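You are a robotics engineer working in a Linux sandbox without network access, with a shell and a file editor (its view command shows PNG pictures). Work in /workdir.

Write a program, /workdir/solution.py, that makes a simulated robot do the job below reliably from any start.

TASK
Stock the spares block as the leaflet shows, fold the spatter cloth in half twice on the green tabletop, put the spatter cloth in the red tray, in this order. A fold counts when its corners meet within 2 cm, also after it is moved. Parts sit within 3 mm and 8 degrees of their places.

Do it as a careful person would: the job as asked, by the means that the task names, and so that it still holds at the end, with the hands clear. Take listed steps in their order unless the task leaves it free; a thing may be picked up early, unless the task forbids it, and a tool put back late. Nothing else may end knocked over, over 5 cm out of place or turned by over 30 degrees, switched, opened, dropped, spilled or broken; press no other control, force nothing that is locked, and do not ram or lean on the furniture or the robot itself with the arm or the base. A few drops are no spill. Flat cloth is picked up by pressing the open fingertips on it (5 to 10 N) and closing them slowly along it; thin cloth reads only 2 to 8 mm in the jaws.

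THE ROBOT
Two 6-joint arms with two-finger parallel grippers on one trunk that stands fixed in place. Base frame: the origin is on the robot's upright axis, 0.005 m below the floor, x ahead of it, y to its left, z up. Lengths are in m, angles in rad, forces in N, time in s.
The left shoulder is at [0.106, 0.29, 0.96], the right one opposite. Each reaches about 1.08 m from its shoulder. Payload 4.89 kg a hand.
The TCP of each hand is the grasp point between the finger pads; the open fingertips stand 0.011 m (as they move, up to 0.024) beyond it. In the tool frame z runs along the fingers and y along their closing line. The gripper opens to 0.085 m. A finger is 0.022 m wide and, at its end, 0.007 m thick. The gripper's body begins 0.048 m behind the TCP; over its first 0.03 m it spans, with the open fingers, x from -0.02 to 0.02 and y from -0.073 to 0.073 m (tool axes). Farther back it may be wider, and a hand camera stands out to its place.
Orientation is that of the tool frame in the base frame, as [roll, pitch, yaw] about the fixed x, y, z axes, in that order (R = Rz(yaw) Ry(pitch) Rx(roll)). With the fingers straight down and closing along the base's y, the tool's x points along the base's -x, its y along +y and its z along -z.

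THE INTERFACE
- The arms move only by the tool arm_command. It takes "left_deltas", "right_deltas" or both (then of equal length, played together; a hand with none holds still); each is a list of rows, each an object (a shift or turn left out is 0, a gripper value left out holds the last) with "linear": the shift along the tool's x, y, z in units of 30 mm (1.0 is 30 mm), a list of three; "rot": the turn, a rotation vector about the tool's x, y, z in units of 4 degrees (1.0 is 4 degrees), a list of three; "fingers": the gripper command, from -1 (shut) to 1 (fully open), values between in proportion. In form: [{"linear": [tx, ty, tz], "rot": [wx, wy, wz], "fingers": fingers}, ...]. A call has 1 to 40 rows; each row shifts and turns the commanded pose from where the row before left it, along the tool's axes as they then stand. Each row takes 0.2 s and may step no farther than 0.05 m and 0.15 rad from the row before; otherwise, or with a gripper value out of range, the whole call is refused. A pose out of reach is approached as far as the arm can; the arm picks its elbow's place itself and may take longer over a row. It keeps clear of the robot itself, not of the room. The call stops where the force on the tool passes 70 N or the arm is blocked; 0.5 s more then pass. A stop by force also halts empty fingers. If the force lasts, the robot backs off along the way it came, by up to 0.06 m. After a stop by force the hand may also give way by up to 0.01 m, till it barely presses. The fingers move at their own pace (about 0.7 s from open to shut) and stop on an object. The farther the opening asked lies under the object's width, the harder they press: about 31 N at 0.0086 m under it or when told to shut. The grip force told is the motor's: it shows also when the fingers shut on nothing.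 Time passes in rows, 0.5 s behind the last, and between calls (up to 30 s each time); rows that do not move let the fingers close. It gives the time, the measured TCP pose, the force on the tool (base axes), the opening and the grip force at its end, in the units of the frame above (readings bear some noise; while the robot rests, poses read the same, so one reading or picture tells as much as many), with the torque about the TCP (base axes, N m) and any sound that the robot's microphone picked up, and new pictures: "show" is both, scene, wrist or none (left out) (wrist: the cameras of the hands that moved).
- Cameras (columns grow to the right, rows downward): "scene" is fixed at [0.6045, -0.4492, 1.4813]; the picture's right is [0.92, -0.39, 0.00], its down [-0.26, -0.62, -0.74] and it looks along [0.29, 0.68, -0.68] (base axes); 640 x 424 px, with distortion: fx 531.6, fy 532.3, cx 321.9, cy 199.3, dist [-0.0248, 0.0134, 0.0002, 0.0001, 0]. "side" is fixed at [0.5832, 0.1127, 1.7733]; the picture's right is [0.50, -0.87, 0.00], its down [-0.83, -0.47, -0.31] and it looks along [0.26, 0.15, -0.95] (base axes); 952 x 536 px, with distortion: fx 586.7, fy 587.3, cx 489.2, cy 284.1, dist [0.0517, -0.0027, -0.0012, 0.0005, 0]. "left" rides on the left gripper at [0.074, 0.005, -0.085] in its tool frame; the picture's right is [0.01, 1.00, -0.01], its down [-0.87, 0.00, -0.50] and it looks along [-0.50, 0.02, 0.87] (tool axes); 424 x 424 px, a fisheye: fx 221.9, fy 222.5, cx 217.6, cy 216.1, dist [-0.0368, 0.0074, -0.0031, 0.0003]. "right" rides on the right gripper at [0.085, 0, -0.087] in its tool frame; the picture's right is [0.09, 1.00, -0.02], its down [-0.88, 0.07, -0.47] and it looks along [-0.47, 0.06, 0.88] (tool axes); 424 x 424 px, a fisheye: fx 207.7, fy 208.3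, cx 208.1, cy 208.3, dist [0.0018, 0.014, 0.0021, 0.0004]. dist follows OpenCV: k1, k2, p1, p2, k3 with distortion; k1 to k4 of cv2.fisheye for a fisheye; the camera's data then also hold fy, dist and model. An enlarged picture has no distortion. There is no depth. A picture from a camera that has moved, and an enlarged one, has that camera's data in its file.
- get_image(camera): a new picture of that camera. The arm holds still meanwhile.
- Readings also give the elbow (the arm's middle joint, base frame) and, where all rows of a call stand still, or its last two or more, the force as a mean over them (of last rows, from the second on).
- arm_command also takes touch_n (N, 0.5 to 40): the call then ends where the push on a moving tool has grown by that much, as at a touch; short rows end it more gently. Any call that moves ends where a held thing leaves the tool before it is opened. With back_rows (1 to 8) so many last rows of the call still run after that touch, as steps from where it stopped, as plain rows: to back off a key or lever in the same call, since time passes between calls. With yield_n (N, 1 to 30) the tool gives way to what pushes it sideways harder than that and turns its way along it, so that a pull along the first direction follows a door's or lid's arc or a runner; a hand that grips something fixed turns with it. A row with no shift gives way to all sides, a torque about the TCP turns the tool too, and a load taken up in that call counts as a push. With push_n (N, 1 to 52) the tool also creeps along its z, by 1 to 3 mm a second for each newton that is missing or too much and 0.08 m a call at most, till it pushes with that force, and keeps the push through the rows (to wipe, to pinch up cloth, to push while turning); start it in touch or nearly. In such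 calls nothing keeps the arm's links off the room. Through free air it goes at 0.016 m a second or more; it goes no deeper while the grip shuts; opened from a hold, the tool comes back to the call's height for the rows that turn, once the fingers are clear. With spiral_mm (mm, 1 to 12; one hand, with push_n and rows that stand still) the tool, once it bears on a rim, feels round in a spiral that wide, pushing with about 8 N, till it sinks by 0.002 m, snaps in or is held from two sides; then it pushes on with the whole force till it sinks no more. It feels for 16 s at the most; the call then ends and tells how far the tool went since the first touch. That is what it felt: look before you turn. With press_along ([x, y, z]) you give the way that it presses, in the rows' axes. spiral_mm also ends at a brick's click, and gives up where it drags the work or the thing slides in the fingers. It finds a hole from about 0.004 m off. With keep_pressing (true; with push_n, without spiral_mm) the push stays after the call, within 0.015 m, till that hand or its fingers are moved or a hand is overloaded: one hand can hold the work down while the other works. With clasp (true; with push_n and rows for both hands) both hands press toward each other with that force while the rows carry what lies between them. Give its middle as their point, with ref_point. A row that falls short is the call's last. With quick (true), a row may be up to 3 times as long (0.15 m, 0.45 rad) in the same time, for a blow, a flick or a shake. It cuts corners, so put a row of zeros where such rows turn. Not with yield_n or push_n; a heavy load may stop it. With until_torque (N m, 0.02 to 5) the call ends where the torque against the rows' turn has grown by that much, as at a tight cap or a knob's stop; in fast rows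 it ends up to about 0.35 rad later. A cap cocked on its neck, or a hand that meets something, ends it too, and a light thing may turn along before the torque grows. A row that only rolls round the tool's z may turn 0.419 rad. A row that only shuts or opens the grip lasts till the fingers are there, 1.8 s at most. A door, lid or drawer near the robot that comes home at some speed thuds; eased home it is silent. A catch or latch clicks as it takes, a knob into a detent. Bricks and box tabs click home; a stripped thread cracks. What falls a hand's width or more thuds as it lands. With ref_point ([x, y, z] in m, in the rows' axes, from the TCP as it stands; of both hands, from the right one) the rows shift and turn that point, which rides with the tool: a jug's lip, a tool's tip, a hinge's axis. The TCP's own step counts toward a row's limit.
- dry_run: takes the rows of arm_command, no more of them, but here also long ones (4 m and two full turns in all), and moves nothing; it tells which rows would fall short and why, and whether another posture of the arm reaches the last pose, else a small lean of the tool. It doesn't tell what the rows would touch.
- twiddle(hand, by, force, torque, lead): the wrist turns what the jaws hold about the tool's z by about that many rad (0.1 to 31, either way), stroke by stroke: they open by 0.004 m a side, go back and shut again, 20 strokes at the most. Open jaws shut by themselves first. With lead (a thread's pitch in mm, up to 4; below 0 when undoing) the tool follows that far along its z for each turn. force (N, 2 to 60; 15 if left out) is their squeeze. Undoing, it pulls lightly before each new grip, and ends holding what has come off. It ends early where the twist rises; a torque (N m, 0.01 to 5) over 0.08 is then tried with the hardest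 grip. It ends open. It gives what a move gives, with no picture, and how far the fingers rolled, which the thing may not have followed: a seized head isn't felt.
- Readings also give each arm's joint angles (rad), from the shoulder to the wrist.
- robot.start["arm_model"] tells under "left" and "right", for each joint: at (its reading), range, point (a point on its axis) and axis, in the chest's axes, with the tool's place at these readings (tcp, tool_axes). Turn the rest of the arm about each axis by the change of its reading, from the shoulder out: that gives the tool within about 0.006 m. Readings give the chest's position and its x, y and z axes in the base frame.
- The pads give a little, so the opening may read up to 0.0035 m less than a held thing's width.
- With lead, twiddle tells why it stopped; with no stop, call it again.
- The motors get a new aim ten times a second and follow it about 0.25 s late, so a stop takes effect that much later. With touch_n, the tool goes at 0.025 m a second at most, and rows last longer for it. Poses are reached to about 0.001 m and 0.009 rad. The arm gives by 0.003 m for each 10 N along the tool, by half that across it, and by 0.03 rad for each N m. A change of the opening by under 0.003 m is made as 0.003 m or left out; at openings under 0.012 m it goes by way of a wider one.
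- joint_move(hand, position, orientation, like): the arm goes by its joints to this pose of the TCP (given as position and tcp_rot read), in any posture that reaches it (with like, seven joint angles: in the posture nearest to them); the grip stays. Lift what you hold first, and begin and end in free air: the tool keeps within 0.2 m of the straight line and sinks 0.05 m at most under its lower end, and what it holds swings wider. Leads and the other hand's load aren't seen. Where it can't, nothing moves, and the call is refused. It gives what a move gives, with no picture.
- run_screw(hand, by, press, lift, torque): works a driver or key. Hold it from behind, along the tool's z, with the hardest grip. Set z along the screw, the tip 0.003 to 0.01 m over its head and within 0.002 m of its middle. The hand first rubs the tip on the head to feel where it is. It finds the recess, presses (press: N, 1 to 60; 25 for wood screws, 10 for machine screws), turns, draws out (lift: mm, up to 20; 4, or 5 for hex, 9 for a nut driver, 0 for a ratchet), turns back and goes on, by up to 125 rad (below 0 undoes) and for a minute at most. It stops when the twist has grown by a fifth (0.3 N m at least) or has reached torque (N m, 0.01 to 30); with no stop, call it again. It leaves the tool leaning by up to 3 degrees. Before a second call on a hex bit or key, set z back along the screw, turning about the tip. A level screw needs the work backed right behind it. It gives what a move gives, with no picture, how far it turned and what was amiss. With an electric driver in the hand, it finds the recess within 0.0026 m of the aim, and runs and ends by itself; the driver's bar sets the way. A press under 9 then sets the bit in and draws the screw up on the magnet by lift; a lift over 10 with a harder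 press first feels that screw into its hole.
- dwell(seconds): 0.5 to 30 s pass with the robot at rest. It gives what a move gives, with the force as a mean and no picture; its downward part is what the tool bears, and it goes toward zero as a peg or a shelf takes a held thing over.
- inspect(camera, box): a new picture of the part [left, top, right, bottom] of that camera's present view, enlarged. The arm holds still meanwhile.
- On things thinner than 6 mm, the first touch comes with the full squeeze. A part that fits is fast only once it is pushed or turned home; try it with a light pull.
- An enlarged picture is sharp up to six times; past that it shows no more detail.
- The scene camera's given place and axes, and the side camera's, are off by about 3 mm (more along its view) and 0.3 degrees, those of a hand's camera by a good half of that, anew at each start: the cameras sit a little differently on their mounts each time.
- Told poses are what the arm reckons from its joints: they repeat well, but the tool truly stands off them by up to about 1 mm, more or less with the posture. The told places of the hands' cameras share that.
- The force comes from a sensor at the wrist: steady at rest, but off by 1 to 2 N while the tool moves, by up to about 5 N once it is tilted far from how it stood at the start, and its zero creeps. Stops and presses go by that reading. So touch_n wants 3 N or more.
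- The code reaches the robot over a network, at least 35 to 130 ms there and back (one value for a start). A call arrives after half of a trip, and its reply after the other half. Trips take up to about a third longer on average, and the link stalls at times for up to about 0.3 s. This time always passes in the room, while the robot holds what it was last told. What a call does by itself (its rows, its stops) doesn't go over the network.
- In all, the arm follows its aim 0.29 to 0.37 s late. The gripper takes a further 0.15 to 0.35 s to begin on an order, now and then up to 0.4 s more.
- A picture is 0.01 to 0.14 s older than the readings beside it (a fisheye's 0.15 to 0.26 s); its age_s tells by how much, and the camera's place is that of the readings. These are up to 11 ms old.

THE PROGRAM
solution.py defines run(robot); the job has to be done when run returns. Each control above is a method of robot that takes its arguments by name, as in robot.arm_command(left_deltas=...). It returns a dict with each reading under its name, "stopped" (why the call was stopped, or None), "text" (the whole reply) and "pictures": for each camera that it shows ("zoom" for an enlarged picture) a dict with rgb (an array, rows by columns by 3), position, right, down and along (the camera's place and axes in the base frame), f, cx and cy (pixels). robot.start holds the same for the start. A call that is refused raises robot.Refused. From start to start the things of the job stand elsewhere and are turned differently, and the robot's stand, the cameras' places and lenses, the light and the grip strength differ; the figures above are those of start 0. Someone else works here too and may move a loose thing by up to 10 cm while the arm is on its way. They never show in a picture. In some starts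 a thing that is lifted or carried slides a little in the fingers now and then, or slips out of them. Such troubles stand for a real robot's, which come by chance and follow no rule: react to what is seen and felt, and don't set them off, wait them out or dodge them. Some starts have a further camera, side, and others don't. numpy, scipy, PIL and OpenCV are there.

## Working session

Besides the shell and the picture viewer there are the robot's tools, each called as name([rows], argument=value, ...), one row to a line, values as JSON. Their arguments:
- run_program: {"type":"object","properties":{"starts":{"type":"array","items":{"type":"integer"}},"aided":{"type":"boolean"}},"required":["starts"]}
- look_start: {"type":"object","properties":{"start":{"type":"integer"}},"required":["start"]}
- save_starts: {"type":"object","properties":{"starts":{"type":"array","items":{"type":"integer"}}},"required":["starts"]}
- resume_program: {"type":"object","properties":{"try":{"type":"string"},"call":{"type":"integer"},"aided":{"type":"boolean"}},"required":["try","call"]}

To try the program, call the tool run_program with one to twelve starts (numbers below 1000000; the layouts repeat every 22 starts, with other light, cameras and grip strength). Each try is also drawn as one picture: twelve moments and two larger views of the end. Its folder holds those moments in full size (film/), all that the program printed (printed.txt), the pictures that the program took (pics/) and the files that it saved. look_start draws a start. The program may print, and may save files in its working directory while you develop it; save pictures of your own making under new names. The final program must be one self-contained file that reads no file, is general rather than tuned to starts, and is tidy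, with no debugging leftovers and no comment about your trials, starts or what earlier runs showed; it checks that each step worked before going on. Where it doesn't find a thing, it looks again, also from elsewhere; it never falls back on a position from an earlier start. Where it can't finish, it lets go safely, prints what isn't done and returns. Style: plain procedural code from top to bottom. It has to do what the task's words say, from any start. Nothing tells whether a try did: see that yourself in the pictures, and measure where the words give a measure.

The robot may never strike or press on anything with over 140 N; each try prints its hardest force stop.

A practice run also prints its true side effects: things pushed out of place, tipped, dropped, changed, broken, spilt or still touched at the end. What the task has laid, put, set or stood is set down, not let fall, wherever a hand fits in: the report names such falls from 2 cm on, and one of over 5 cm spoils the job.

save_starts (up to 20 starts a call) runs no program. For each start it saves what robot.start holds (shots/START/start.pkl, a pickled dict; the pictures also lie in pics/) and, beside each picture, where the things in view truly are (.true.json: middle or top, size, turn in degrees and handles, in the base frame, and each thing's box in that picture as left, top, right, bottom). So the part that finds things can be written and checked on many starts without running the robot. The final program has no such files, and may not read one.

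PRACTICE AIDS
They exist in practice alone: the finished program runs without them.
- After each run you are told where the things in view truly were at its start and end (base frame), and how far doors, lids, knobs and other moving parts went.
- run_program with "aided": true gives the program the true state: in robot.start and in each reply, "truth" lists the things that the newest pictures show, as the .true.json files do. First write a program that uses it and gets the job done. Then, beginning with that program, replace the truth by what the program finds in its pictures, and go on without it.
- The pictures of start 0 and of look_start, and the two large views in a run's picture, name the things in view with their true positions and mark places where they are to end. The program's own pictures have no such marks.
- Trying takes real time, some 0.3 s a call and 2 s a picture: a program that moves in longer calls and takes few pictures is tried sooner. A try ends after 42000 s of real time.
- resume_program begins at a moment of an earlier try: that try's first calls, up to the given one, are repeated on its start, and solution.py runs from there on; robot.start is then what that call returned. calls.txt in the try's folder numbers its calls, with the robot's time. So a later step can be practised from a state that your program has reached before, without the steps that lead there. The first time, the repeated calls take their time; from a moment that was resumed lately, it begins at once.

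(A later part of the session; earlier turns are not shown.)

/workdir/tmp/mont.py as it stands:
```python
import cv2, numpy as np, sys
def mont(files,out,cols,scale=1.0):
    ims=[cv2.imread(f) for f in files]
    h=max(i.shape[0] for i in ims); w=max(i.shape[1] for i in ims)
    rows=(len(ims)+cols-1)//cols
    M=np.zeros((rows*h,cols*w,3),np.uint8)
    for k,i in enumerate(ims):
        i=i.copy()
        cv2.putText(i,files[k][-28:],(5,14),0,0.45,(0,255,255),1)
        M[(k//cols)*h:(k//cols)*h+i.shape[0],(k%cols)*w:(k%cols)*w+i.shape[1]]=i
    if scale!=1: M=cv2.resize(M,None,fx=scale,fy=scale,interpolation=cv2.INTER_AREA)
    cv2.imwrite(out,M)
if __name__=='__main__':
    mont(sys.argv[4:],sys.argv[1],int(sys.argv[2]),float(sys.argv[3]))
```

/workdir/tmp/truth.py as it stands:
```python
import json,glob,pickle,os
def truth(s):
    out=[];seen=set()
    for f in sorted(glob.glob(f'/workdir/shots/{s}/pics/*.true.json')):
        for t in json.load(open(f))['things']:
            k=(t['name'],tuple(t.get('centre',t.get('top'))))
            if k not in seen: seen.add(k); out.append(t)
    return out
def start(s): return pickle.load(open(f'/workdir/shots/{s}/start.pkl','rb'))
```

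View /workdir/tmp/m.png

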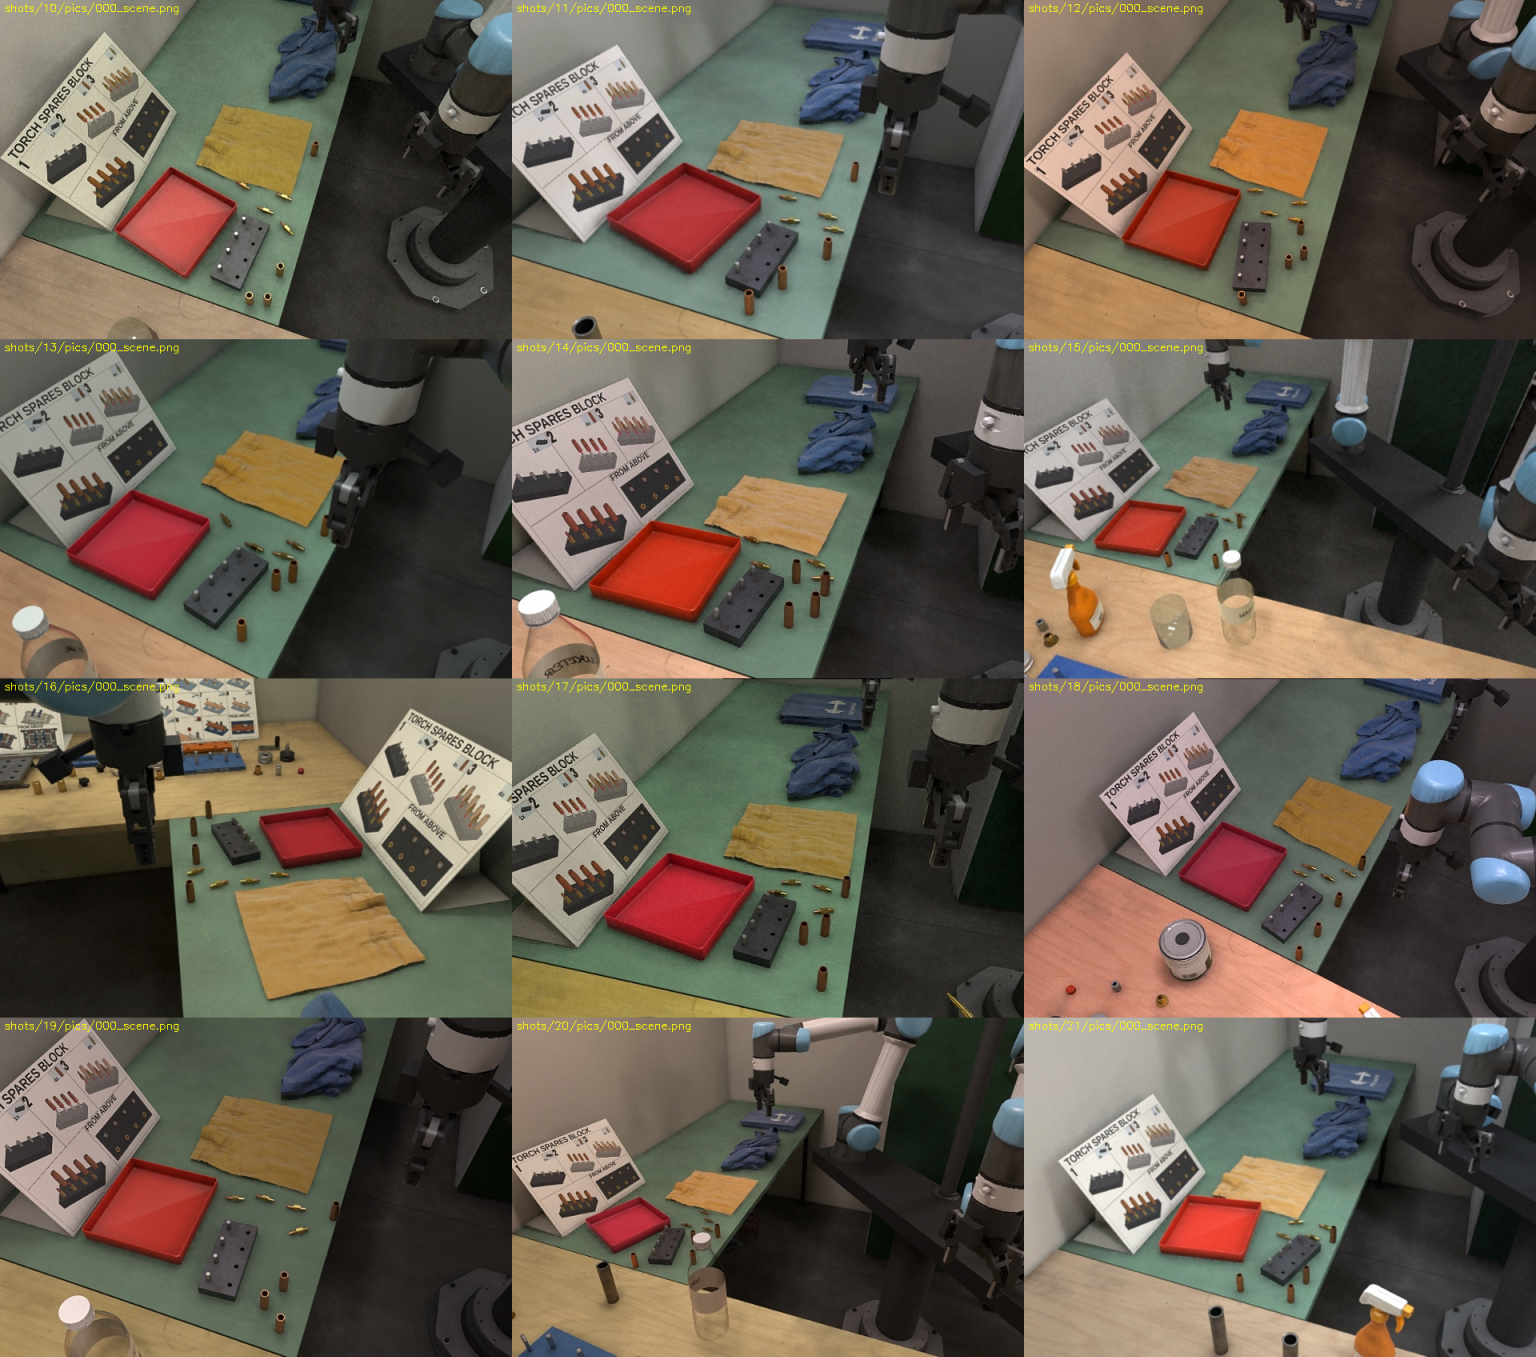

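```bash
cd /workdir/tmp; python3 -c "
from truth import *
import numpy as np
np.set_printoptions(precision=2,suppress=True)
for s in range(40):
    d=start(s); P=d['pictures']
    print(s,'L',np.array(d['left_position']),np.array(d['left_tcp_rot'])[2].round(2),'R',np.array(d['right_position']),np.array(d['right_tcp_rot'])[2].round(2),'sc',P['scene']['position'],P['scene']['rgb'].shape[1],P['scene']['f'],'sd',(P['side']['position'],P['side']['rgb'].shape[1],P['side']['f']) if 'side' in P else None, P['left']['rgb'].shape[0],P['left']['f'])
" | sed 's/array//g; s/  */ /g'
cd ..; cat > solution.py <<'E'
def run(robot):
    for cam, box in [("side",[460,0,770,240]),("side",[560,20,750,170]),("side",[470,70,690,230]),("scene",[370,0,600,255]),("side",[330,235,500,385]),("side",[400,320,500,385]),("scene",[170,130,290,245]),("side",[440,260,690,505])]:
        r = robot.inspect(camera=cam, box=box)
        p = r["pictures"]["zoom"]
        print({k:(v if k!="rgb" else v.shape) for k,v in p.items()}, r["time_s"])
    print(r["text"])
E
```

```text
0 L [0.54 0.45 1. ] -3.14 R [ 0.55 -0.08 1.04] 3.14 sc [ 0.6 -0.45 1.48] 640 531.6 sd (([0.58, 0.11, 1.77]), 952, 586.7) 424 221.9
1 L [0.55 0.11 1.06] 3.14 R [ 0.52 -0.41 1.03] 3.14 sc [0.92 0.35 1.62] 640 447.9 sd (([ 0.47, -0.04, 1.72]), 952, 593.2) 424 219.3
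2 L [0.56 0.07 1.06] -3.14 R [ 0.47 -0.38 1.07] 3.14 sc [0.75 0.24 1.63] 640 547.4 sd (([ 0.34, -0.35, 2.09]), 952, 724.2) 424 229.7
3 L [0.52 0.34 1.05] 3.14 R [ 0.56 -0.07 1.02] 3.14 sc [0.35 1.14 1.61] 640 570.0 sd (([0.69, 0.42, 1.78]), 952, 534.7) 424 221.5
4 L [0.57 0.38 1.01] 3.14 R [ 0.56 -0.04 1.09] -3.14 sc [0.72 0.79 1.54] 640 577.7 sd (([0.71, 0.21, 1.77]), 952, 520.1) 424 214.4
5 L [0.56 0.02 1.04] -3.14 R [ 0.55 -0.54 1.09] 3.14 sc [0.97 0.49 1.78] 640 575.7 sd (([ 0.47, -0.2 , 1.75]), 952, 548.5) 424 227.0
6 L [0.54 0.49 1.01] 3.14 R [ 0.56 -0.03 1.09] -3.14 sc [0.46 1. 1.38] 640 532.3 sd (([0.64, 0.35, 1.79]), 952, 670.1) 424 223.0
7 L [0.54 0.5 1.01] -3.14 R [ 0.56 -0.05 1.02] -3.14 sc [0.51 1.02 1.41] 640 505.7 sd (([0.66, 0.33, 1.82]), 952, 491.4) 424 216.8
8 L [0.46 0.49 1.03] 3.14 R [0.47 0.03 1.01] 3.14 sc [0.4 1.26 1.65] 640 570.0 sd (([0.58, 0.39, 1.79]), 952, 599.8) 424 207.9
9 L [0.56 0.03 1.05] 3.14 R [ 0.45 -0.41 1.04] 3.14 sc [1.05 0.18 1.58] 640 501.9 sd (([ 0.59, -0.3 , 1.78]), 952, 553.0) 424 226.8
10 L [ 0.56 -0. 1.07] -3.14 R [ 0.51 -0.41 1.07] -3.14 sc [0.99 0.2 1.63] 640 462.0 sd (([0.43, 0. , 2.07]), 952, 731.5) 424 214.2
11 L [0.57 0.45 1.04] -3.14 R [ 0.55 -0.1 1.03] -3.14 sc [0.56 0.96 1.39] 640 555.0 sd (([0.63, 0.37, 1.8 ]), 952, 526.9) 424 224.6
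12 L [0.56 0.06 1.06] -3.14 R [ 0.61 -0.49 1.07] 3.14 sc [1.03 0.27 1.61] 640 466.7 sd (([ 0.43, -0.21, 1.73]), 952, 603.8) 424 232.9
13 L [0.51 0.48 1.09] -3.14 R [0.56 0.01 1.02] -3.14 sc [0.43 0.89 1.48] 640 570.0 sd (([ 0.46, -0.12, 2.09]), 952, 710.0) 424 206.5
14 L [0.64 0.08 0.99] -3.14 R [ 0.51 -0.4 1.03] -3.14 sc [1.06 0.41 1.35] 640 550.8 sd (([ 0.47, -0.15, 1.74]), 952, 553.2) 424 214.1
15 L [0.44 0.44 1. ] 3.14 R [ 0.51 -0.62 1.01] 3.14 sc [0.96 0.61 1.54] 640 445.8 sd (([ 0.45, -0.31, 1.99]), 952, 689.8) 424 230.1
16 L [0.56 0.58 1.02] 3.14 R [0.56 0.03 1.04] -3.14 sc [ 0.59 -0.43 1.31] 640 521.8 sd (([0.63, 0.48, 1.72]), 952, 565.8) 424 215.6
17 L [0.55 0.44 1.02] -3.14 R [ 0.65 -0.08 1. ] -3.14 sc [0.68 0.97 1.37] 640 555.9 sd (([0.71, 0.44, 1.77]), 952, 731.5) 424 221.6
18 L [0.56 0.37 1. ] 3.14 R [ 0.55 -0.09 1.07] -3.14 sc [0.58 1.01 1.82] 640 575.7 sd (([0.46, 0.08, 1.72]), 952, 591.7) 424 229.4
19 L [0.47 0.46 1.08] -3.14 R [ 0.56 -0. 1.06] 3.14 sc [0.48 0.93 1.5 ] 640 559.4 sd (([0.62, 0.2 , 1.77]), 952, 578.5) 424 222.7
20 L [0.44 0.49 1.02] 3.14 R [ 0.46 -0.42 1.06] -3.14 sc [0.94 0.78 1.45] 640 444.1 sd (([ 0.63, -0.03, 2.02]), 952, 692.4) 424 239.4
21 L [ 0.47 -0.03 1.01] -3.14 R [ 0.58 -0.51 1.04] 3.14 sc [1.28 0.59 1.58] 640 587.3 sd (([ 0.74, -0.09, 1.77]), 952, 521.7) 424 226.8
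22 L [0.5 0.37 1.07] -3.14 R [ 0.55 -0.07 1.08] -3.14 sc [0.7 0.74 1.63] 640 564.4 sd (([0.5 , 0.18, 1.76]), 952, 544.6) 424 208.4
23 L [0.59 0.08 0.99] 3.14 R [ 0.62 -0.46 1.05] -3.14 sc [0.87 0.69 1.81] 640 564.4 sd (([ 0.59, -0.05, 1.76]), 952, 562.4) 424 229.1
24 L [0.56 0.06 1.07] 3.14 R [ 0.6 -0.47 1.07] 3.14 sc [0.66 0.5 1.34] 640 581.5 sd (([ 0.58, -0.34, 1.78]), 952, 636.5) 424 228.8
25 L [0.49 0.4 1.03] -3.14 R [ 0.55 -0.11 1.07] -3.14 sc [0.57 0.93 1.39] 640 581.5 sd (([0.53, 0.07, 1.78]), 952, 632.3) 424 214.0
26 L [0.48 0.4 1.04] 3.14 R [ 0.55 -0.11 1.02] -3.14 sc [0.67 0.81 1.5 ] 640 541.1 sd (([0.57, 0.17, 1.74]), 952, 541.1) 424 220.0
27 L [0.67 0.01 0.99] 3.14 R [ 0.5 -0.5 0.98] 3.14 sc [1.06 0.33 1.33] 640 575.7 sd (([0.59, 0.05, 2.06]), 952, 702.9) 424 211.2
28 L [0.5 0.48 1.05] -3.14 R [ 0.56 -0.03 1.02] -3.14 sc [0.39 0.94 1.91] 640 570.0 sd (([0.66, 0.27, 1.79]), 952, 488.1) 424 232.2
29 L [0.44 0.44 1.06] 3.14 R [ 0.56 -0.04 1.03] -3.14 sc [0.44 0.85 1.57] 640 538.9 sd (([0.56, 0.29, 1.81]), 952, 532.6) 424 224.7
30 L [0.5 0.44 1.06] 3.14 R [ 0.56 -0.01 1. ] 3.14 sc [0.39 0.94 1.35] 640 565.5 sd (([0.75, 0.31, 1.79]), 952, 480.3) 424 219.4
31 L [0.56 0.03 1.04] 3.14 R [ 0.61 -0.5 0.99] -3.14 sc [0.88 0.3 1.54] 640 576.3 sd (([ 0.73, -0.23, 1.79]), 952, 512.3) 424 222.9
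32 L [0.56 0.56 1. ] 3.14 R [ 0.56 -0.44 1.06] -3.14 sc [0.79 0.88 1.44] 640 540.2 sd (([ 0.3 , -0.05, 1.95]), 952, 710.0) 424 209.1
33 L [0.42 0.43 1.04] 3.14 R [ 0.56 -0.04 1.05] 3.14 sc [0.43 0.64 1.65] 640 593.2 sd (([0.54, 0.06, 1.76]), 952, 581.3) 424 218.6
34 L [0.64 0.08 1. ] -3.14 R [ 0.56 -0.43 1.07] -3.14 sc [1.05 0.45 1.38] 640 540.3 sd (([ 0.74, -0.04, 1.76]), 952, 565.8) 424 222.9
35 L [0.51 0.44 1.02] -3.14 R [ 0.56 -0.06 1.04] -3.14 sc [0.5 0.7 1.65] 640 559.4 sd (([0.63, 0.05, 1.79]), 952, 619.4) 424 216.0
36 L [ 0.56 -0.03 1. ] 3.14 R [ 0.6 -0.47 1.06] 3.14 sc [0.97 0.35 1.48] 640 585.3 sd (([ 0.54, -0.13, 1.75]), 952, 665.3) 424 219.8
37 L [ 0.56 -0.04 1.02] 3.14 R [ 0.41 -0.58 1.01] 3.14 sc [1.03 0.12 1.58] 640 516.4 sd (([ 0.57, -0.33, 1.82]), 952, 551.3) 424 218.4
38 L [0.47 0.48 0.98] 3.14 R [0.56 0.01 0.98] 3.14 sc [0.55 1.01 1.32] 640 569.3 sd (([0.61, 0.06, 1.7 ]), 952, 527.4) 424 209.4
39 L [0.49 0.44 1.03] -3.14 R [ 0.56 -0.01 1.04] 3.14 sc [0.61 0.93 1.41] 640 581.5 sd (([ 0.66, -0.05, 1.75]), 952, 621.9) 424 222.3
```

run_program(starts=[0], aided=true)

```text
start 0: the program crashed; ended at 0 s after 1 calls; force stops 0; side effects: none; picture: runs/003_start0/film.png
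truly, at the start (base frame, m): spares block middle [0.782, 0.428, 0.768], turned -89.0 degrees; gas nozzle middle [0.697, 0.427, 0.77], turned 29.0 degrees; contact tip middle [0.712, 0.316, 0.751], turned 72.0 degrees; gas nozzle middle [0.663, 0.437, 0.77], turned 27.0 degrees; contact tip middle [0.703, 0.269, 0.751], turned 111.0 degrees; gas nozzle middle [0.666, 0.379, 0.77], turned 136.0 degrees; contact tip middle [0.897, 0.223, 0.751], turned 66.0 degrees; gas nozzle middle [0.701, 0.361, 0.77], turned 2.0 degrees; contact tip middle [0.778, 0.238, 0.751], turned 54.0 degrees; spatter cloth middle [0.795, 0.078, 0.746], its own corners [[0.662, 0.23, 0.746], [0.636, -0.047, 0.747], [0.929, -0.058, 0.746], [0.948, 0.186, 0.746]], 96% lying open; green tabletop top [0.943, -0.328, 0.745], turned -93.0 degrees; red tray top [0.978, 0.371, 0.749], turned -94.0 degrees; black paint tin middle [0.504, 0.686, 0.805], turned 22.0 degrees; blue work t-shirt middle [0.759, -0.35, 0.767], its own corners (two of the hem, then the upper outer ends) [[0.843, -0.156, 0.746], [0.759, -0.292, 0.746], [0.872, -0.389, 0.757], [0.841, -0.227, 0.761]], the middle of its top edge [0.765, -0.512, 0.786], 23% lying open; jig star knob middle [0.448, 0.794, 0.756], turned 154.0 degrees; flanged bronze bush middle [0.562, 0.801, 0.757], turned 23.0 degrees
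truly, at the end (base frame, m): spares block middle [0.782, 0.428, 0.768], turned -89.0 degrees; gas nozzle middle [0.697, 0.427, 0.77], turned 29.0 degrees; contact tip middle [0.712, 0.316, 0.751], turned 72.0 degrees; gas nozzle middle [0.663, 0.437, 0.77], turned 27.0 degrees; contact tip middle [0.703, 0.269, 0.751], turned 111.0 degrees; gas nozzle middle [0.666, 0.379, 0.77], turned 136.0 degrees; contact tip middle [0.897, 0.223, 0.751], turned 66.0 degrees; gas nozzle middle [0.701, 0.361, 0.77], turned 2.0 degrees; contact tip middle [0.778, 0.238, 0.751], turned 54.0 degrees; spatter cloth middle [0.795, 0.078, 0.746], its own corners [[0.662, 0.23, 0.746], [0.636, -0.047, 0.747], [0.929, -0.058, 0.746], [0.948, 0.186, 0.746]], 96% lying open; green tabletop top [0.943, -0.328, 0.745], turned -93.0 degrees; red tray top [0.978, 0.371, 0.749], turned -94.0 degrees; black paint tin middle [0.504, 0.686, 0.805], turned 22.0 degrees; blue work t-shirt middle [0.759, -0.35, 0.767], its own corners (two of the hem, then the upper outer ends) [[0.843, -0.156, 0.746], [0.759, -0.292, 0.746], [0.872, -0.389, 0.757], [0.841, -0.227, 0.761]], the middle of its top edge [0.765, -0.512, 0.786], 23% lying open; jig star knob middle [0.448, 0.794, 0.756], turned 154.0 degrees; flanged bronze bush middle [0.562, 0.801, 0.757], turned 23.0 degrees
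Traceback (most recent call last):
  File "solution.py", line 5, in run
    print({k:(v if k!="rgb" else v.shape) for k,v in p.items()}, r["time_s"])
                                                                 ~^^^^^^^^^^
KeyError: 'time_s'
```

```bash
cd /workdir; sed -i 's/, r\["time_s"\])/, list(r))/' solution.py; ls runs/003_start0 runs/003_start0/*/; cat runs/003_start0/calls.txt
```

```text
runs/003_start0:
calls.txt
film
film.png
pics
printed.txt
solution.py

runs/003_start0/film/:
00_0s.png
01_0s.png
02_0s.png
03_0s.png
04_0s.png
05_0s.png
06_0s.png
07_0s.png
08_0s.png
09_0s.png
10_0s.png
11_0s.png

runs/003_start0/pics/:
000_left.json
000_left.png
000_right.json
000_right.png
000_scene.json
000_scene.png
000_side.json
000_side.png
001_zoom.json
001_zoom.png
1 0.1 s inspect
```

run_program(starts=[0], aided=true)

```text
start 0: the program ran to its end; ended at 1 s after 8 calls; force stops 0; side effects: none; picture: runs/004_start0/film.png
truly, at the start (base frame, m): spares block middle [0.782, 0.428, 0.768], turned -89.0 degrees; gas nozzle middle [0.697, 0.427, 0.77], turned 29.0 degrees; contact tip middle [0.712, 0.316, 0.751], turned 72.0 degrees; gas nozzle middle [0.663, 0.437, 0.77], turned 27.0 degrees; contact tip middle [0.703, 0.269, 0.751], turned 111.0 degrees; gas nozzle middle [0.666, 0.379, 0.77], turned 136.0 degrees; contact tip middle [0.897, 0.223, 0.751], turned 66.0 degrees; gas nozzle middle [0.701, 0.361, 0.77], turned 2.0 degrees; contact tip middle [0.778, 0.238, 0.751], turned 54.0 degrees; spatter cloth middle [0.795, 0.078, 0.746], its own corners [[0.662, 0.23, 0.746], [0.636, -0.047, 0.747], [0.929, -0.058, 0.746], [0.948, 0.186, 0.746]], 96% lying open; green tabletop top [0.943, -0.328, 0.745], turned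 -93.0 degrees; red tray top [0.978, 0.371, 0.749], turned -94.0 degrees; black paint tin middle [0.504, 0.686, 0.805], turned 22.0 degrees; blue work t-shirt middle [0.759, -0.35, 0.767], its own corners (two of the hem, then the upper outer ends) [[0.843, -0.156, 0.746], [0.759, -0.292, 0.746], [0.872, -0.389, 0.757], [0.841, -0.227, 0.761]], the middle of its top edge [0.765, -0.512, 0.786], 23% lying open; jig star knob middle [0.448, 0.794, 0.756], turned 154.0 degrees; flanged bronze bush middle [0.562, 0.801, 0.757], turned 23.0 degrees
truly, at the end (base frame, m): spares block middle [0.782, 0.428, 0.768], turned -89.0 degrees; gas nozzle middle [0.697, 0.427, 0.77], turned 29.0 degrees; contact tip middle [0.712, 0.316, 0.751], turned 72.0 degrees; gas nozzle middle [0.663, 0.437, 0.77], turned 27.0 degrees; contact tip middle [0.703, 0.269, 0.751], turned 111.0 degrees; gas nozzle middle [0.666, 0.379, 0.77], turned 136.0 degrees; contact tip middle [0.897, 0.223, 0.751], turned 66.0 degrees; gas nozzle middle [0.701, 0.361, 0.77], turned 2.0 degrees; contact tip middle [0.778, 0.238, 0.751], turned 54.0 degrees; spatter cloth middle [0.795, 0.078, 0.746], its own corners [[0.662, 0.23, 0.746], [0.636, -0.047, 0.747], [0.929, -0.058, 0.746], [0.948, 0.186, 0.746]], 96% lying open; green tabletop top [0.943, -0.328, 0.745], turned -93.0 degrees; red tray top [0.978, 0.371, 0.749], turned -94.0 degrees; black paint tin middle [0.504, 0.686, 0.805], turned 22.0 degrees; blue work t-shirt middle [0.759, -0.35, 0.767], its own corners (two of the hem, then the upper outer ends) [[0.843, -0.156, 0.746], [0.759, -0.292, 0.746], [0.872, -0.389, 0.757], [0.841, -0.227, 0.761]], the middle of its top edge [0.765, -0.512, 0.786], 23% lying open; jig star knob middle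 [0.448, 0.794, 0.756], turned 154.0 degrees; flanged bronze bush middle [0.562, 0.801, 0.757], turned 23.0 degrees
 'truth', 'pictures']
{'position': array([0.5832, 0.1127, 1.7733]), 'right': array([ 0.4963, -0.8682,  0.    ]), 'down': array([-0.8268, -0.4726, -0.3051]), 'along': array([ 0.2649,  0.1514, -0.9523]), 'f': 2125.4, 'cx': -117.2, 'cy': 943.7, 'age_s': 0.112, 'rgb': (537, 952, 3)} ['stopped', 'text', '3.62 times; it has an f, cx and cy of its own', 'truth', 'pictures']
{'position': array([0.5832, 0.1127, 1.7733]), 'right': array([ 0.4963, -0.8682,  0.    ]), 'down': array([-0.8268, -0.4726, -0.3051]), 'along': array([ 0.2649,  0.1514, -0.9523]), 'f': 1985.9, 'cx': 170.9, 'cy': 718.1, 'age_s': 0.111, 'rgb': (537, 952, 3)} ['stopped', 'text', '3.38 times; it has an f, cx and cy of its own', 'truth', 'pictures']
{'position': array([ 0.6045, -0.4492,  1.4813]), 'right': array([ 0.9214, -0.3887,  0.    ]), 'down': array([-0.2629, -0.6232, -0.7366]), 'along': array([ 0.2863,  0.6786, -0.6764]), 'f': 874.9, 'cx': 68.7, 'cy': 330.2, 'age_s': 0.114, 'rgb': (422, 640, 3)} ['stopped', 'text', '1.65 times; it has an f, cx and cy of its own', 'truth', 'pictures']
{'position': array([0.5832, 0.1127, 1.7733]), 'right': array([ 0.4963, -0.8682,  0.    ]), 'down': array([-0.8268, -0.4726, -0.3051]), 'along': array([ 0.2649,  0.1514, -0.9523]), 'f': 2102.9, 'cx': 740.8, 'cy': 175.6, 'age_s': 0.13, 'rgb': (537, 952, 3)} ['stopped', 'text', '3.58 times; it has an f, cx and cy of its own', 'truth', 'pictures']
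{'position': array([0.5832, 0.1127, 1.7733]), 'right': array([ 0.4963, -0.8682,  0.    ]), 'down': array([-0.8268, -0.4726, -0.3051]), 'along': array([ 0.2649,  0.1514, -0.9523]), 'f': 4856.6, 'cx': 800.1, 'cy': -297.0, 'age_s': 0.14, 'rgb': (537, 952, 3)} ['stopped', 'text', '8.28 times; it has an f, cx and cy of its own', 'truth', 'pictures']
{'position': array([ 0.6045, -0.4492,  1.4813]), 'right': array([ 0.9214, -0.3887,  0.    ]), 'down': array([-0.2629, -0.6232, -0.7366]), 'along': array([ 0.2863,  0.6786, -0.6764]), 'f': 1950.2, 'cx': 657.8, 'cy': 254.5, 'age_s': 0.132, 'rgb': (422, 640, 3)} ['stopped', 'text', '3.67 times; it has an f, cx and cy of its own', 'truth', 'pictures']
{'position': array([0.5832, 0.1127, 1.7733]), 'right': array([ 0.4963, -0.8682,  0.    ]), 'down': array([-0.8268, -0.4726, -0.3051]), 'along': array([ 0.2649,  0.1514, -0.9523]), 'f': 1293.8, 'cx': 310.2, 'cy': 52.9, 'age_s': 0.126, 'rgb': (537, 952, 3)} ['stopped', 'text', '2.21 times; it has an f, cx and cy of its own', 'truth', 'pictures']
2.21 times; it has an f, cx and cy of its own
```

```bash
cd /workdir; python3 tmp/mont.py tmp/m.png 2 0.85 runs/004_start0/pics/00{2,3,5,6}_zoom.png
```

```text
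(no output)
```

View /workdir/tmp/m.png

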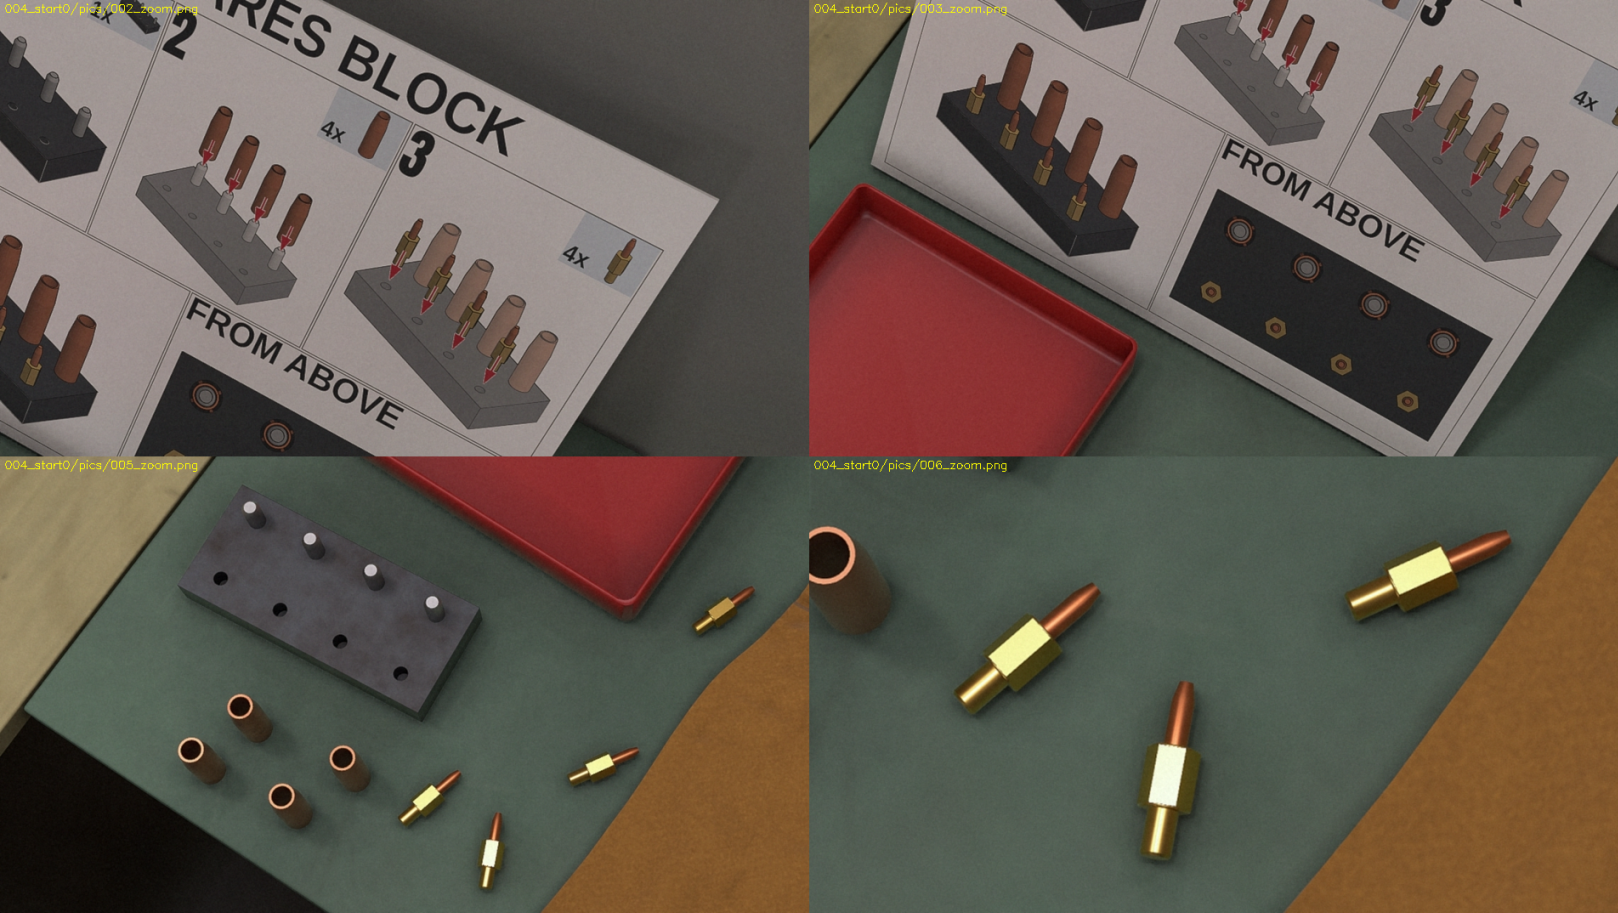

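```bash
mkdir -p /workdir/src && cd /workdir
cat > src/a_base.py <<'E'
import math

import cv2
import numpy as np
from scipy import ndimage
from scipy.optimize import least_squares
from scipy.spatial.transform import Rotation

UP = np.array([0.0, 0.0, 1.0])
HANDS = ("left", "right")
FULL_OPENING = 0.085

# What the program knows at the moment: the robot, its last readings and what it has seen.
S = {}


# ---------------------------------------------------------------- geometry

def unit(v):
    v = np.asarray(v, float)
    return v / max(np.linalg.norm(v), 1e-12)


def cross(a, b):
    return np.array([a[1] * b[2] - a[2] * b[1], a[2] * b[0] - a[0] * b[2], a[0] * b[1] - a[1] * b[0]])


def heading(angle):
    return np.array([math.cos(angle), math.sin(angle), 0.0])


def at_height(point, z):
    return np.array([point[0], point[1], z])


def turn(axis, angle):
    return Rotation.from_rotvec(unit(axis) * angle).as_matrix()


def tool_frame(along, closing):
    """Orientation with the fingers along one direction and closing along another."""
    z = unit(along)
    y = unit(closing - z * (closing @ z))
    return np.column_stack([cross(y, z), y, z])


# ---------------------------------------------------------------- the arms

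def read_arm(start, hand):
    """Link lengths of an arm, from the model that the robot gives."""
    model = start["arm_model"][hand]
    point, axis = np.array(model["point"]), np.array(model["axis"])
    side = axis[1]
    flat = point - np.outer(point @ side, side)
    tcp = np.array(model["tcp"])
    return {"shoulder": np.array(start["chest position"]) + point[0],
            "upper": np.linalg.norm(flat[3] - flat[1]),
            "fore": np.linalg.norm(flat[4] - flat[3]),
            "offset": (point[5] - point[0]) @ side,
            "wrist": abs((point[6] - point[5]) @ axis[5]),
            "tool": abs((tcp - point[5]) @ axis[6]),
            "roll": model["range"][6][1]}


def wrist_axes(hand, p, z):
    """The wrist's middle, the normal of the arm's plane and the axis of the fifth joint."""
    arm = S["arm"][hand]
    middle = p - arm["tool"] * z
    d = middle - arm["shoulder"]
    azimuth = math.atan2(d[1], d[0]) - math.asin(arm["offset"] / max(math.hypot(d[0], d[1]), 0.15))
    side = heading(azimuth + math.pi / 2)
    return middle, side, unit(cross(z, side))


def posture(hand, p, R):
    """How much reach is to spare at a pose, the last joint's angle and the places of the wrist joints."""
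    arm = S["arm"][hand]
    middle, side, fifth = wrist_axes(hand, p, R[:, 2])
    second = middle - arm["wrist"] * fifth
    first = second - arm["offset"] * side
    spare = arm["upper"] + arm["fore"] - np.linalg.norm(first - arm["shoulder"])
    roll = math.atan2(fifth @ R[:, 1], -fifth @ R[:, 0])
    return spare, roll, (middle, second, first)


def rolled(hand, p, z, roll):
    """The orientation with the fingers along z and the last joint at the given angle."""
    fifth = wrist_axes(hand, p, z)[2]
    x = -fifth * math.cos(roll) - cross(z, fifth) * math.sin(roll)
    return np.column_stack([x, cross(z, x), z])


def reaches(hand, p, R, margin=0.012):
    spare, roll, _ = posture(hand, p, R)
    return margin < spare < 0.58 and abs(roll) < S["arm"][hand]["roll"] - 0.08


def note(reply):
    """Keep the readings of a reply."""
    for hand in HANDS:
        if hand + "_position" in reply:
            S["pose"][hand] = (np.array(reply[hand + "_position"], float),
                               Rotation.from_euler("xyz", reply[hand + "_tcp_rot"]).as_matrix())
            S["width"][hand] = reply[hand + "_width"]
            S["force"][hand] = np.array(reply[hand + "_ft_force"], float)
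    return reply


def between(hand, a, b, step, swing):
    """Poses from a to b; the last joint turns the way that stays inside its range."""
    (p0, R0), (p1, R1) = a, b
    r0, r1 = posture(hand, p0, R0)[1], posture(hand, p1, R1)[1]
    lean = math.acos(np.clip(R0[:, 2] @ R1[:, 2], -1, 1))
    count = max(1, math.ceil(np.linalg.norm(p1 - p0) / step), math.ceil(math.hypot(lean, r1 - r0) / swing))
    while True:
        poses = []
        for t in np.arange(1, count + 1) / count:
            p = p0 + t * (p1 - p0)
            poses.append((p, rolled(hand, p, unit((1 - t) * R0[:, 2] + t * R1[:, 2]), r0 + t * (r1 - r0))))
        traces = [np.trace(u[1].T @ v[1]) for u, v in zip([a] + poses, poses)]
        if min(traces) > 1 + 2 * math.cos(0.145):
            return poses
        count += 1


def rows_through(pose, poses):
    rows = []
    for (p0, R0), (p1, R1) in zip([pose] + poses, poses):
        rows.append({"linear": (R0.T @ (p1 - p0) / 0.03).tolist(),
                     "rot": (Rotation.from_matrix(R0.T @ R1).as_rotvec() / math.radians(4)).tolist()})
    return rows


def finger_value(opening):
    return float(np.clip(2 * opening / FULL_OPENING - 1, -1, 1))


def send(hand, rows, **options):
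    return note(S["robot"].arm_command(**{hand + "_deltas": rows}, **options))


def move(hand, waypoints, step=0.04, swing=0.13, opening=None, **options):
    """Lead the tool through the poses; gives the last reply."""
    poses, last = [], S["pose"][hand]
    for waypoint in waypoints:
        poses += between(hand, last, waypoint, step, swing)
        last = waypoint
    while True:
        rows = rows_through(S["pose"][hand], poses[:40])
        if opening is not None:
            rows[0]["fingers"] = finger_value(opening)
        poses = poses[40:]
        reply = send(hand, rows, **options)
        if reply["stopped"] or not poses:
            return reply


def set_fingers(hand, opening):
    send(hand, [{"fingers": finger_value(opening)}])
    return S["width"][hand]


def begin(robot):
    S.clear()
    S.update(robot=robot, pose={}, width={}, force={}, arm={hand: read_arm(robot.start, hand) for hand in HANDS})
    note(robot.start)


# ---------------------------------------------------------------- the cameras

def camera_axes(picture):
    return np.column_stack([picture["right"], picture["down"], picture["along"]])


def project(picture, points):
    """Pixels of points of the base frame."""
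    c = (np.asarray(points, float) - picture["position"]) @ camera_axes(picture)
    depth = np.maximum(c[..., 2], 1e-3)
    x, y = c[..., 0] / depth, c[..., 1] / depth
    k = picture.get("dist")
    if picture.get("model") == "fisheye":
        r = np.maximum(np.hypot(x, y), 1e-9)
        a = np.arctan(r)
        gain = a * (1 + k[0] * a ** 2 + k[1] * a ** 4 + k[2] * a ** 6 + k[3] * a ** 8) / r
        x, y = x * gain, y * gain
    elif k is not None:
        rr = np.minimum(x * x + y * y, 2.0)
        gain = 1 + k[0] * rr + k[1] * rr ** 2 + k[4] * rr ** 3
        x, y = (x * gain + 2 * k[2] * x * y + k[3] * (rr + 2 * x * x),
                y * gain + k[2] * (rr + 2 * y * y) + 2 * k[3] * x * y)
    return np.stack([picture["f"] * x + picture["cx"], picture.get("fy", picture["f"]) * y + picture["cy"]], -1)


def zoom(camera, point, radius):
    """An enlarged picture of what lies within the radius of a point."""
    view = present_view(camera)
    ray = unit(point - view["position"])
    a = unit(cross(ray, view["down"]))
    b = cross(ray, a)
    pixels = project(view, [point + radius * d for d in (a, -a, b, -b)])
    height, width = view["rgb"].shape[:2]
    low = np.clip(pixels.min(0), 0, [width - 20, height - 20])
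    high = np.clip(pixels.max(0), low + 20, [width, height])
    box = [int(round(v)) for v in (*low, *high)]
    return S["robot"].inspect(camera=camera, box=box)["pictures"]["zoom"]


def present_view(camera):
    view = dict(S["robot"].start["pictures"][camera])
    if camera in HANDS:
        st = S["robot"].start
        p0, R0 = np.array(st[camera + "_position"]), Rotation.from_euler("xyz", st[camera + "_tcp_rot"]).as_matrix()
        p, R = S["pose"][camera]
        view["position"] = p + R @ R0.T @ (view["position"] - p0)
        for k in ("right", "down", "along"):
            view[k] = R @ R0.T @ view[k]
    return view
E
cat > src/x1.py <<'E'

def run(robot):
    np.set_printoptions(precision=4, suppress=True)
    begin(robot)
    log = open("log.txt", "w")
    P = lambda *a: print(*a, file=log, flush=True)
    P(S["arm"])
    T = robot.start["truth"]
    T = T["things"] if isinstance(T, dict) else T
    g = lambda n: [t for t in T if t["name"] == n]
    zt = g("green tabletop")[0]["top"][2]
    h = "left"
    def go(p, R, **k):
        r = move(h, [(np.array(p), R)], **k)
        q, Q = S["pose"][h]
        P("err", (q - p) * 1000, np.degrees(Rotation.from_matrix(R.T @ Q).as_rotvec()), r["stopped"], r["time_s"], posture(h, q, Q)[:2], r[h + "_joint angles"], S["force"][h])
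        return r
    D = tool_frame(-UP, np.array([0, 1.0, 0]))
    r = go([0.8, 0.3, zt + 0.2], D, show="wrist"); P(r["text"])
    # the hand seen from the scene camera
    zoom("scene", np.array([0.8, 0.3, zt + 0.3]), 0.15)
    zoom(h, np.array([0.72, 0.36, zt]), 0.14)
    go([0.8, 0.3, zt + 0.2], turn(UP, -1.83) @ D, opening=0.03)
    zoom("scene", np.array([0.8, 0.3, zt + 0.3]), 0.15)
    b = np.array(g("spares block")[0]["centre"])
    for yaw in (0, 1.5, -1.5, 2.7):
        R = turn(UP, yaw) @ D
        go(b + [0, 0, 0.11] - 0.07 * R[:, 0], R, opening=0.085)
        zoom(h, b, 0.095)
    go([0.84, 0.29, zt + 0.1], D, opening=0.0)
    go([0.84, 0.29, zt + 0.04], D)
    r = go([0.84, 0.29, zt - 0.0], D, step=0.002, touch_n=4); P(r["text"])
    r = note(robot.dwell(seconds=0.5)); P(r["text"])
    go([0.84, 0.29, zt + 0.04], D, opening=0.03)
    r = go([0.84, 0.29, zt - 0.0], D, step=0.002, touch_n=4); P(r["text"])
    go([0.84, 0.29, zt + 0.04], D, opening=0.06)
    r = go([0.84, 0.29, zt - 0.0], D, step=0.002, touch_n=4); P(r["text"])
    go([0.84, 0.29, zt + 0.1], D)
    go([0.84, 0.29, zt + 0.1], D)
    go([0.84, 0.29, zt + 0.1], D)
    P(robot.dry_run(left_deltas=[{"linear": [-10, 0, 0]}]))
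E
cat src/a_base.py src/x1.py > solution.py
```

```text
(no output)
```

run_program(starts=[0], aided=true)

```text
start 0: the program ran to its end; ended at 48 s after 25 calls; force stops 0; side effects: none; picture: runs/005_start0/film.png
truly, at the start (base frame, m): spares block middle [0.782, 0.428, 0.768], turned -89.0 degrees; gas nozzle middle [0.697, 0.427, 0.77], turned 29.0 degrees; contact tip middle [0.712, 0.316, 0.751], turned 72.0 degrees; gas nozzle middle [0.663, 0.437, 0.77], turned 27.0 degrees; contact tip middle [0.703, 0.269, 0.751], turned 111.0 degrees; gas nozzle middle [0.666, 0.379, 0.77], turned 136.0 degrees; contact tip middle [0.897, 0.223, 0.751], turned 66.0 degrees; gas nozzle middle [0.701, 0.361, 0.77], turned 2.0 degrees; contact tip middle [0.778, 0.238, 0.751], turned 54.0 degrees; spatter cloth middle [0.795, 0.078, 0.746], its own corners [[0.662, 0.23, 0.746], [0.636, -0.047, 0.747], [0.929, -0.058, 0.746], [0.948, 0.186, 0.746]], 96% lying open; green tabletop top [0.943, -0.328, 0.745], turned -93.0 degrees; red tray top [0.978, 0.371, 0.749], turned -94.0 degrees; black paint tin middle [0.504, 0.686, 0.805], turned 22.0 degrees; blue work t-shirt middle [0.759, -0.35, 0.767], its own corners (two of the hem, then the upper outer ends) [[0.843, -0.156, 0.746], [0.759, -0.292, 0.746], [0.872, -0.389, 0.757], [0.841, -0.227, 0.761]], the middle of its top edge [0.765, -0.512, 0.786], 23% lying open; jig star knob middle [0.448, 0.794, 0.756], turned 154.0 degrees; flanged bronze bush middle [0.562, 0.801, 0.757], turned 23.0 degrees
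truly, at the end (base frame, m): spares block middle [0.782, 0.428, 0.768], turned -89.0 degrees; gas nozzle middle [0.697, 0.427, 0.77], turned 29.0 degrees; contact tip middle [0.712, 0.316, 0.751], turned 72.0 degrees; gas nozzle middle [0.663, 0.437, 0.77], turned 27.0 degrees; contact tip middle [0.703, 0.269, 0.751], turned 111.0 degrees; gas nozzle middle [0.666, 0.379, 0.77], turned 136.0 degrees; contact tip middle [0.897, 0.223, 0.751], turned 66.0 degrees; gas nozzle middle [0.701, 0.361, 0.77], turned 2.0 degrees; contact tip middle [0.778, 0.238, 0.751], turned 54.0 degrees; spatter cloth middle [0.795, 0.078, 0.746], its own corners [[0.662, 0.23, 0.746], [0.636, -0.047, 0.747], [0.929, -0.058, 0.746], [0.948, 0.186, 0.746]], 96% lying open; green tabletop top [0.943, -0.328, 0.745], turned -93.0 degrees; red tray top [0.978, 0.371, 0.749], turned -94.0 degrees; red tray middle [0.978, 0.371, 0.763], turned -94.0 degrees; spares block leaflet middle [1.214, 0.259, 0.884], turned -93.0 degrees; water bottle middle [0.869, 0.695, 0.881], turned -29.0 degrees; blue work t-shirt middle [0.759, -0.35, 0.767], its own corners (two of the hem, then the upper outer ends) [[0.843, -0.156, 0.746], [0.759, -0.292, 0.746], [0.872, -0.389, 0.757], [0.841, -0.227, 0.761]], the middle of its top edge [0.765, -0.512, 0.786], 23% lying open
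```

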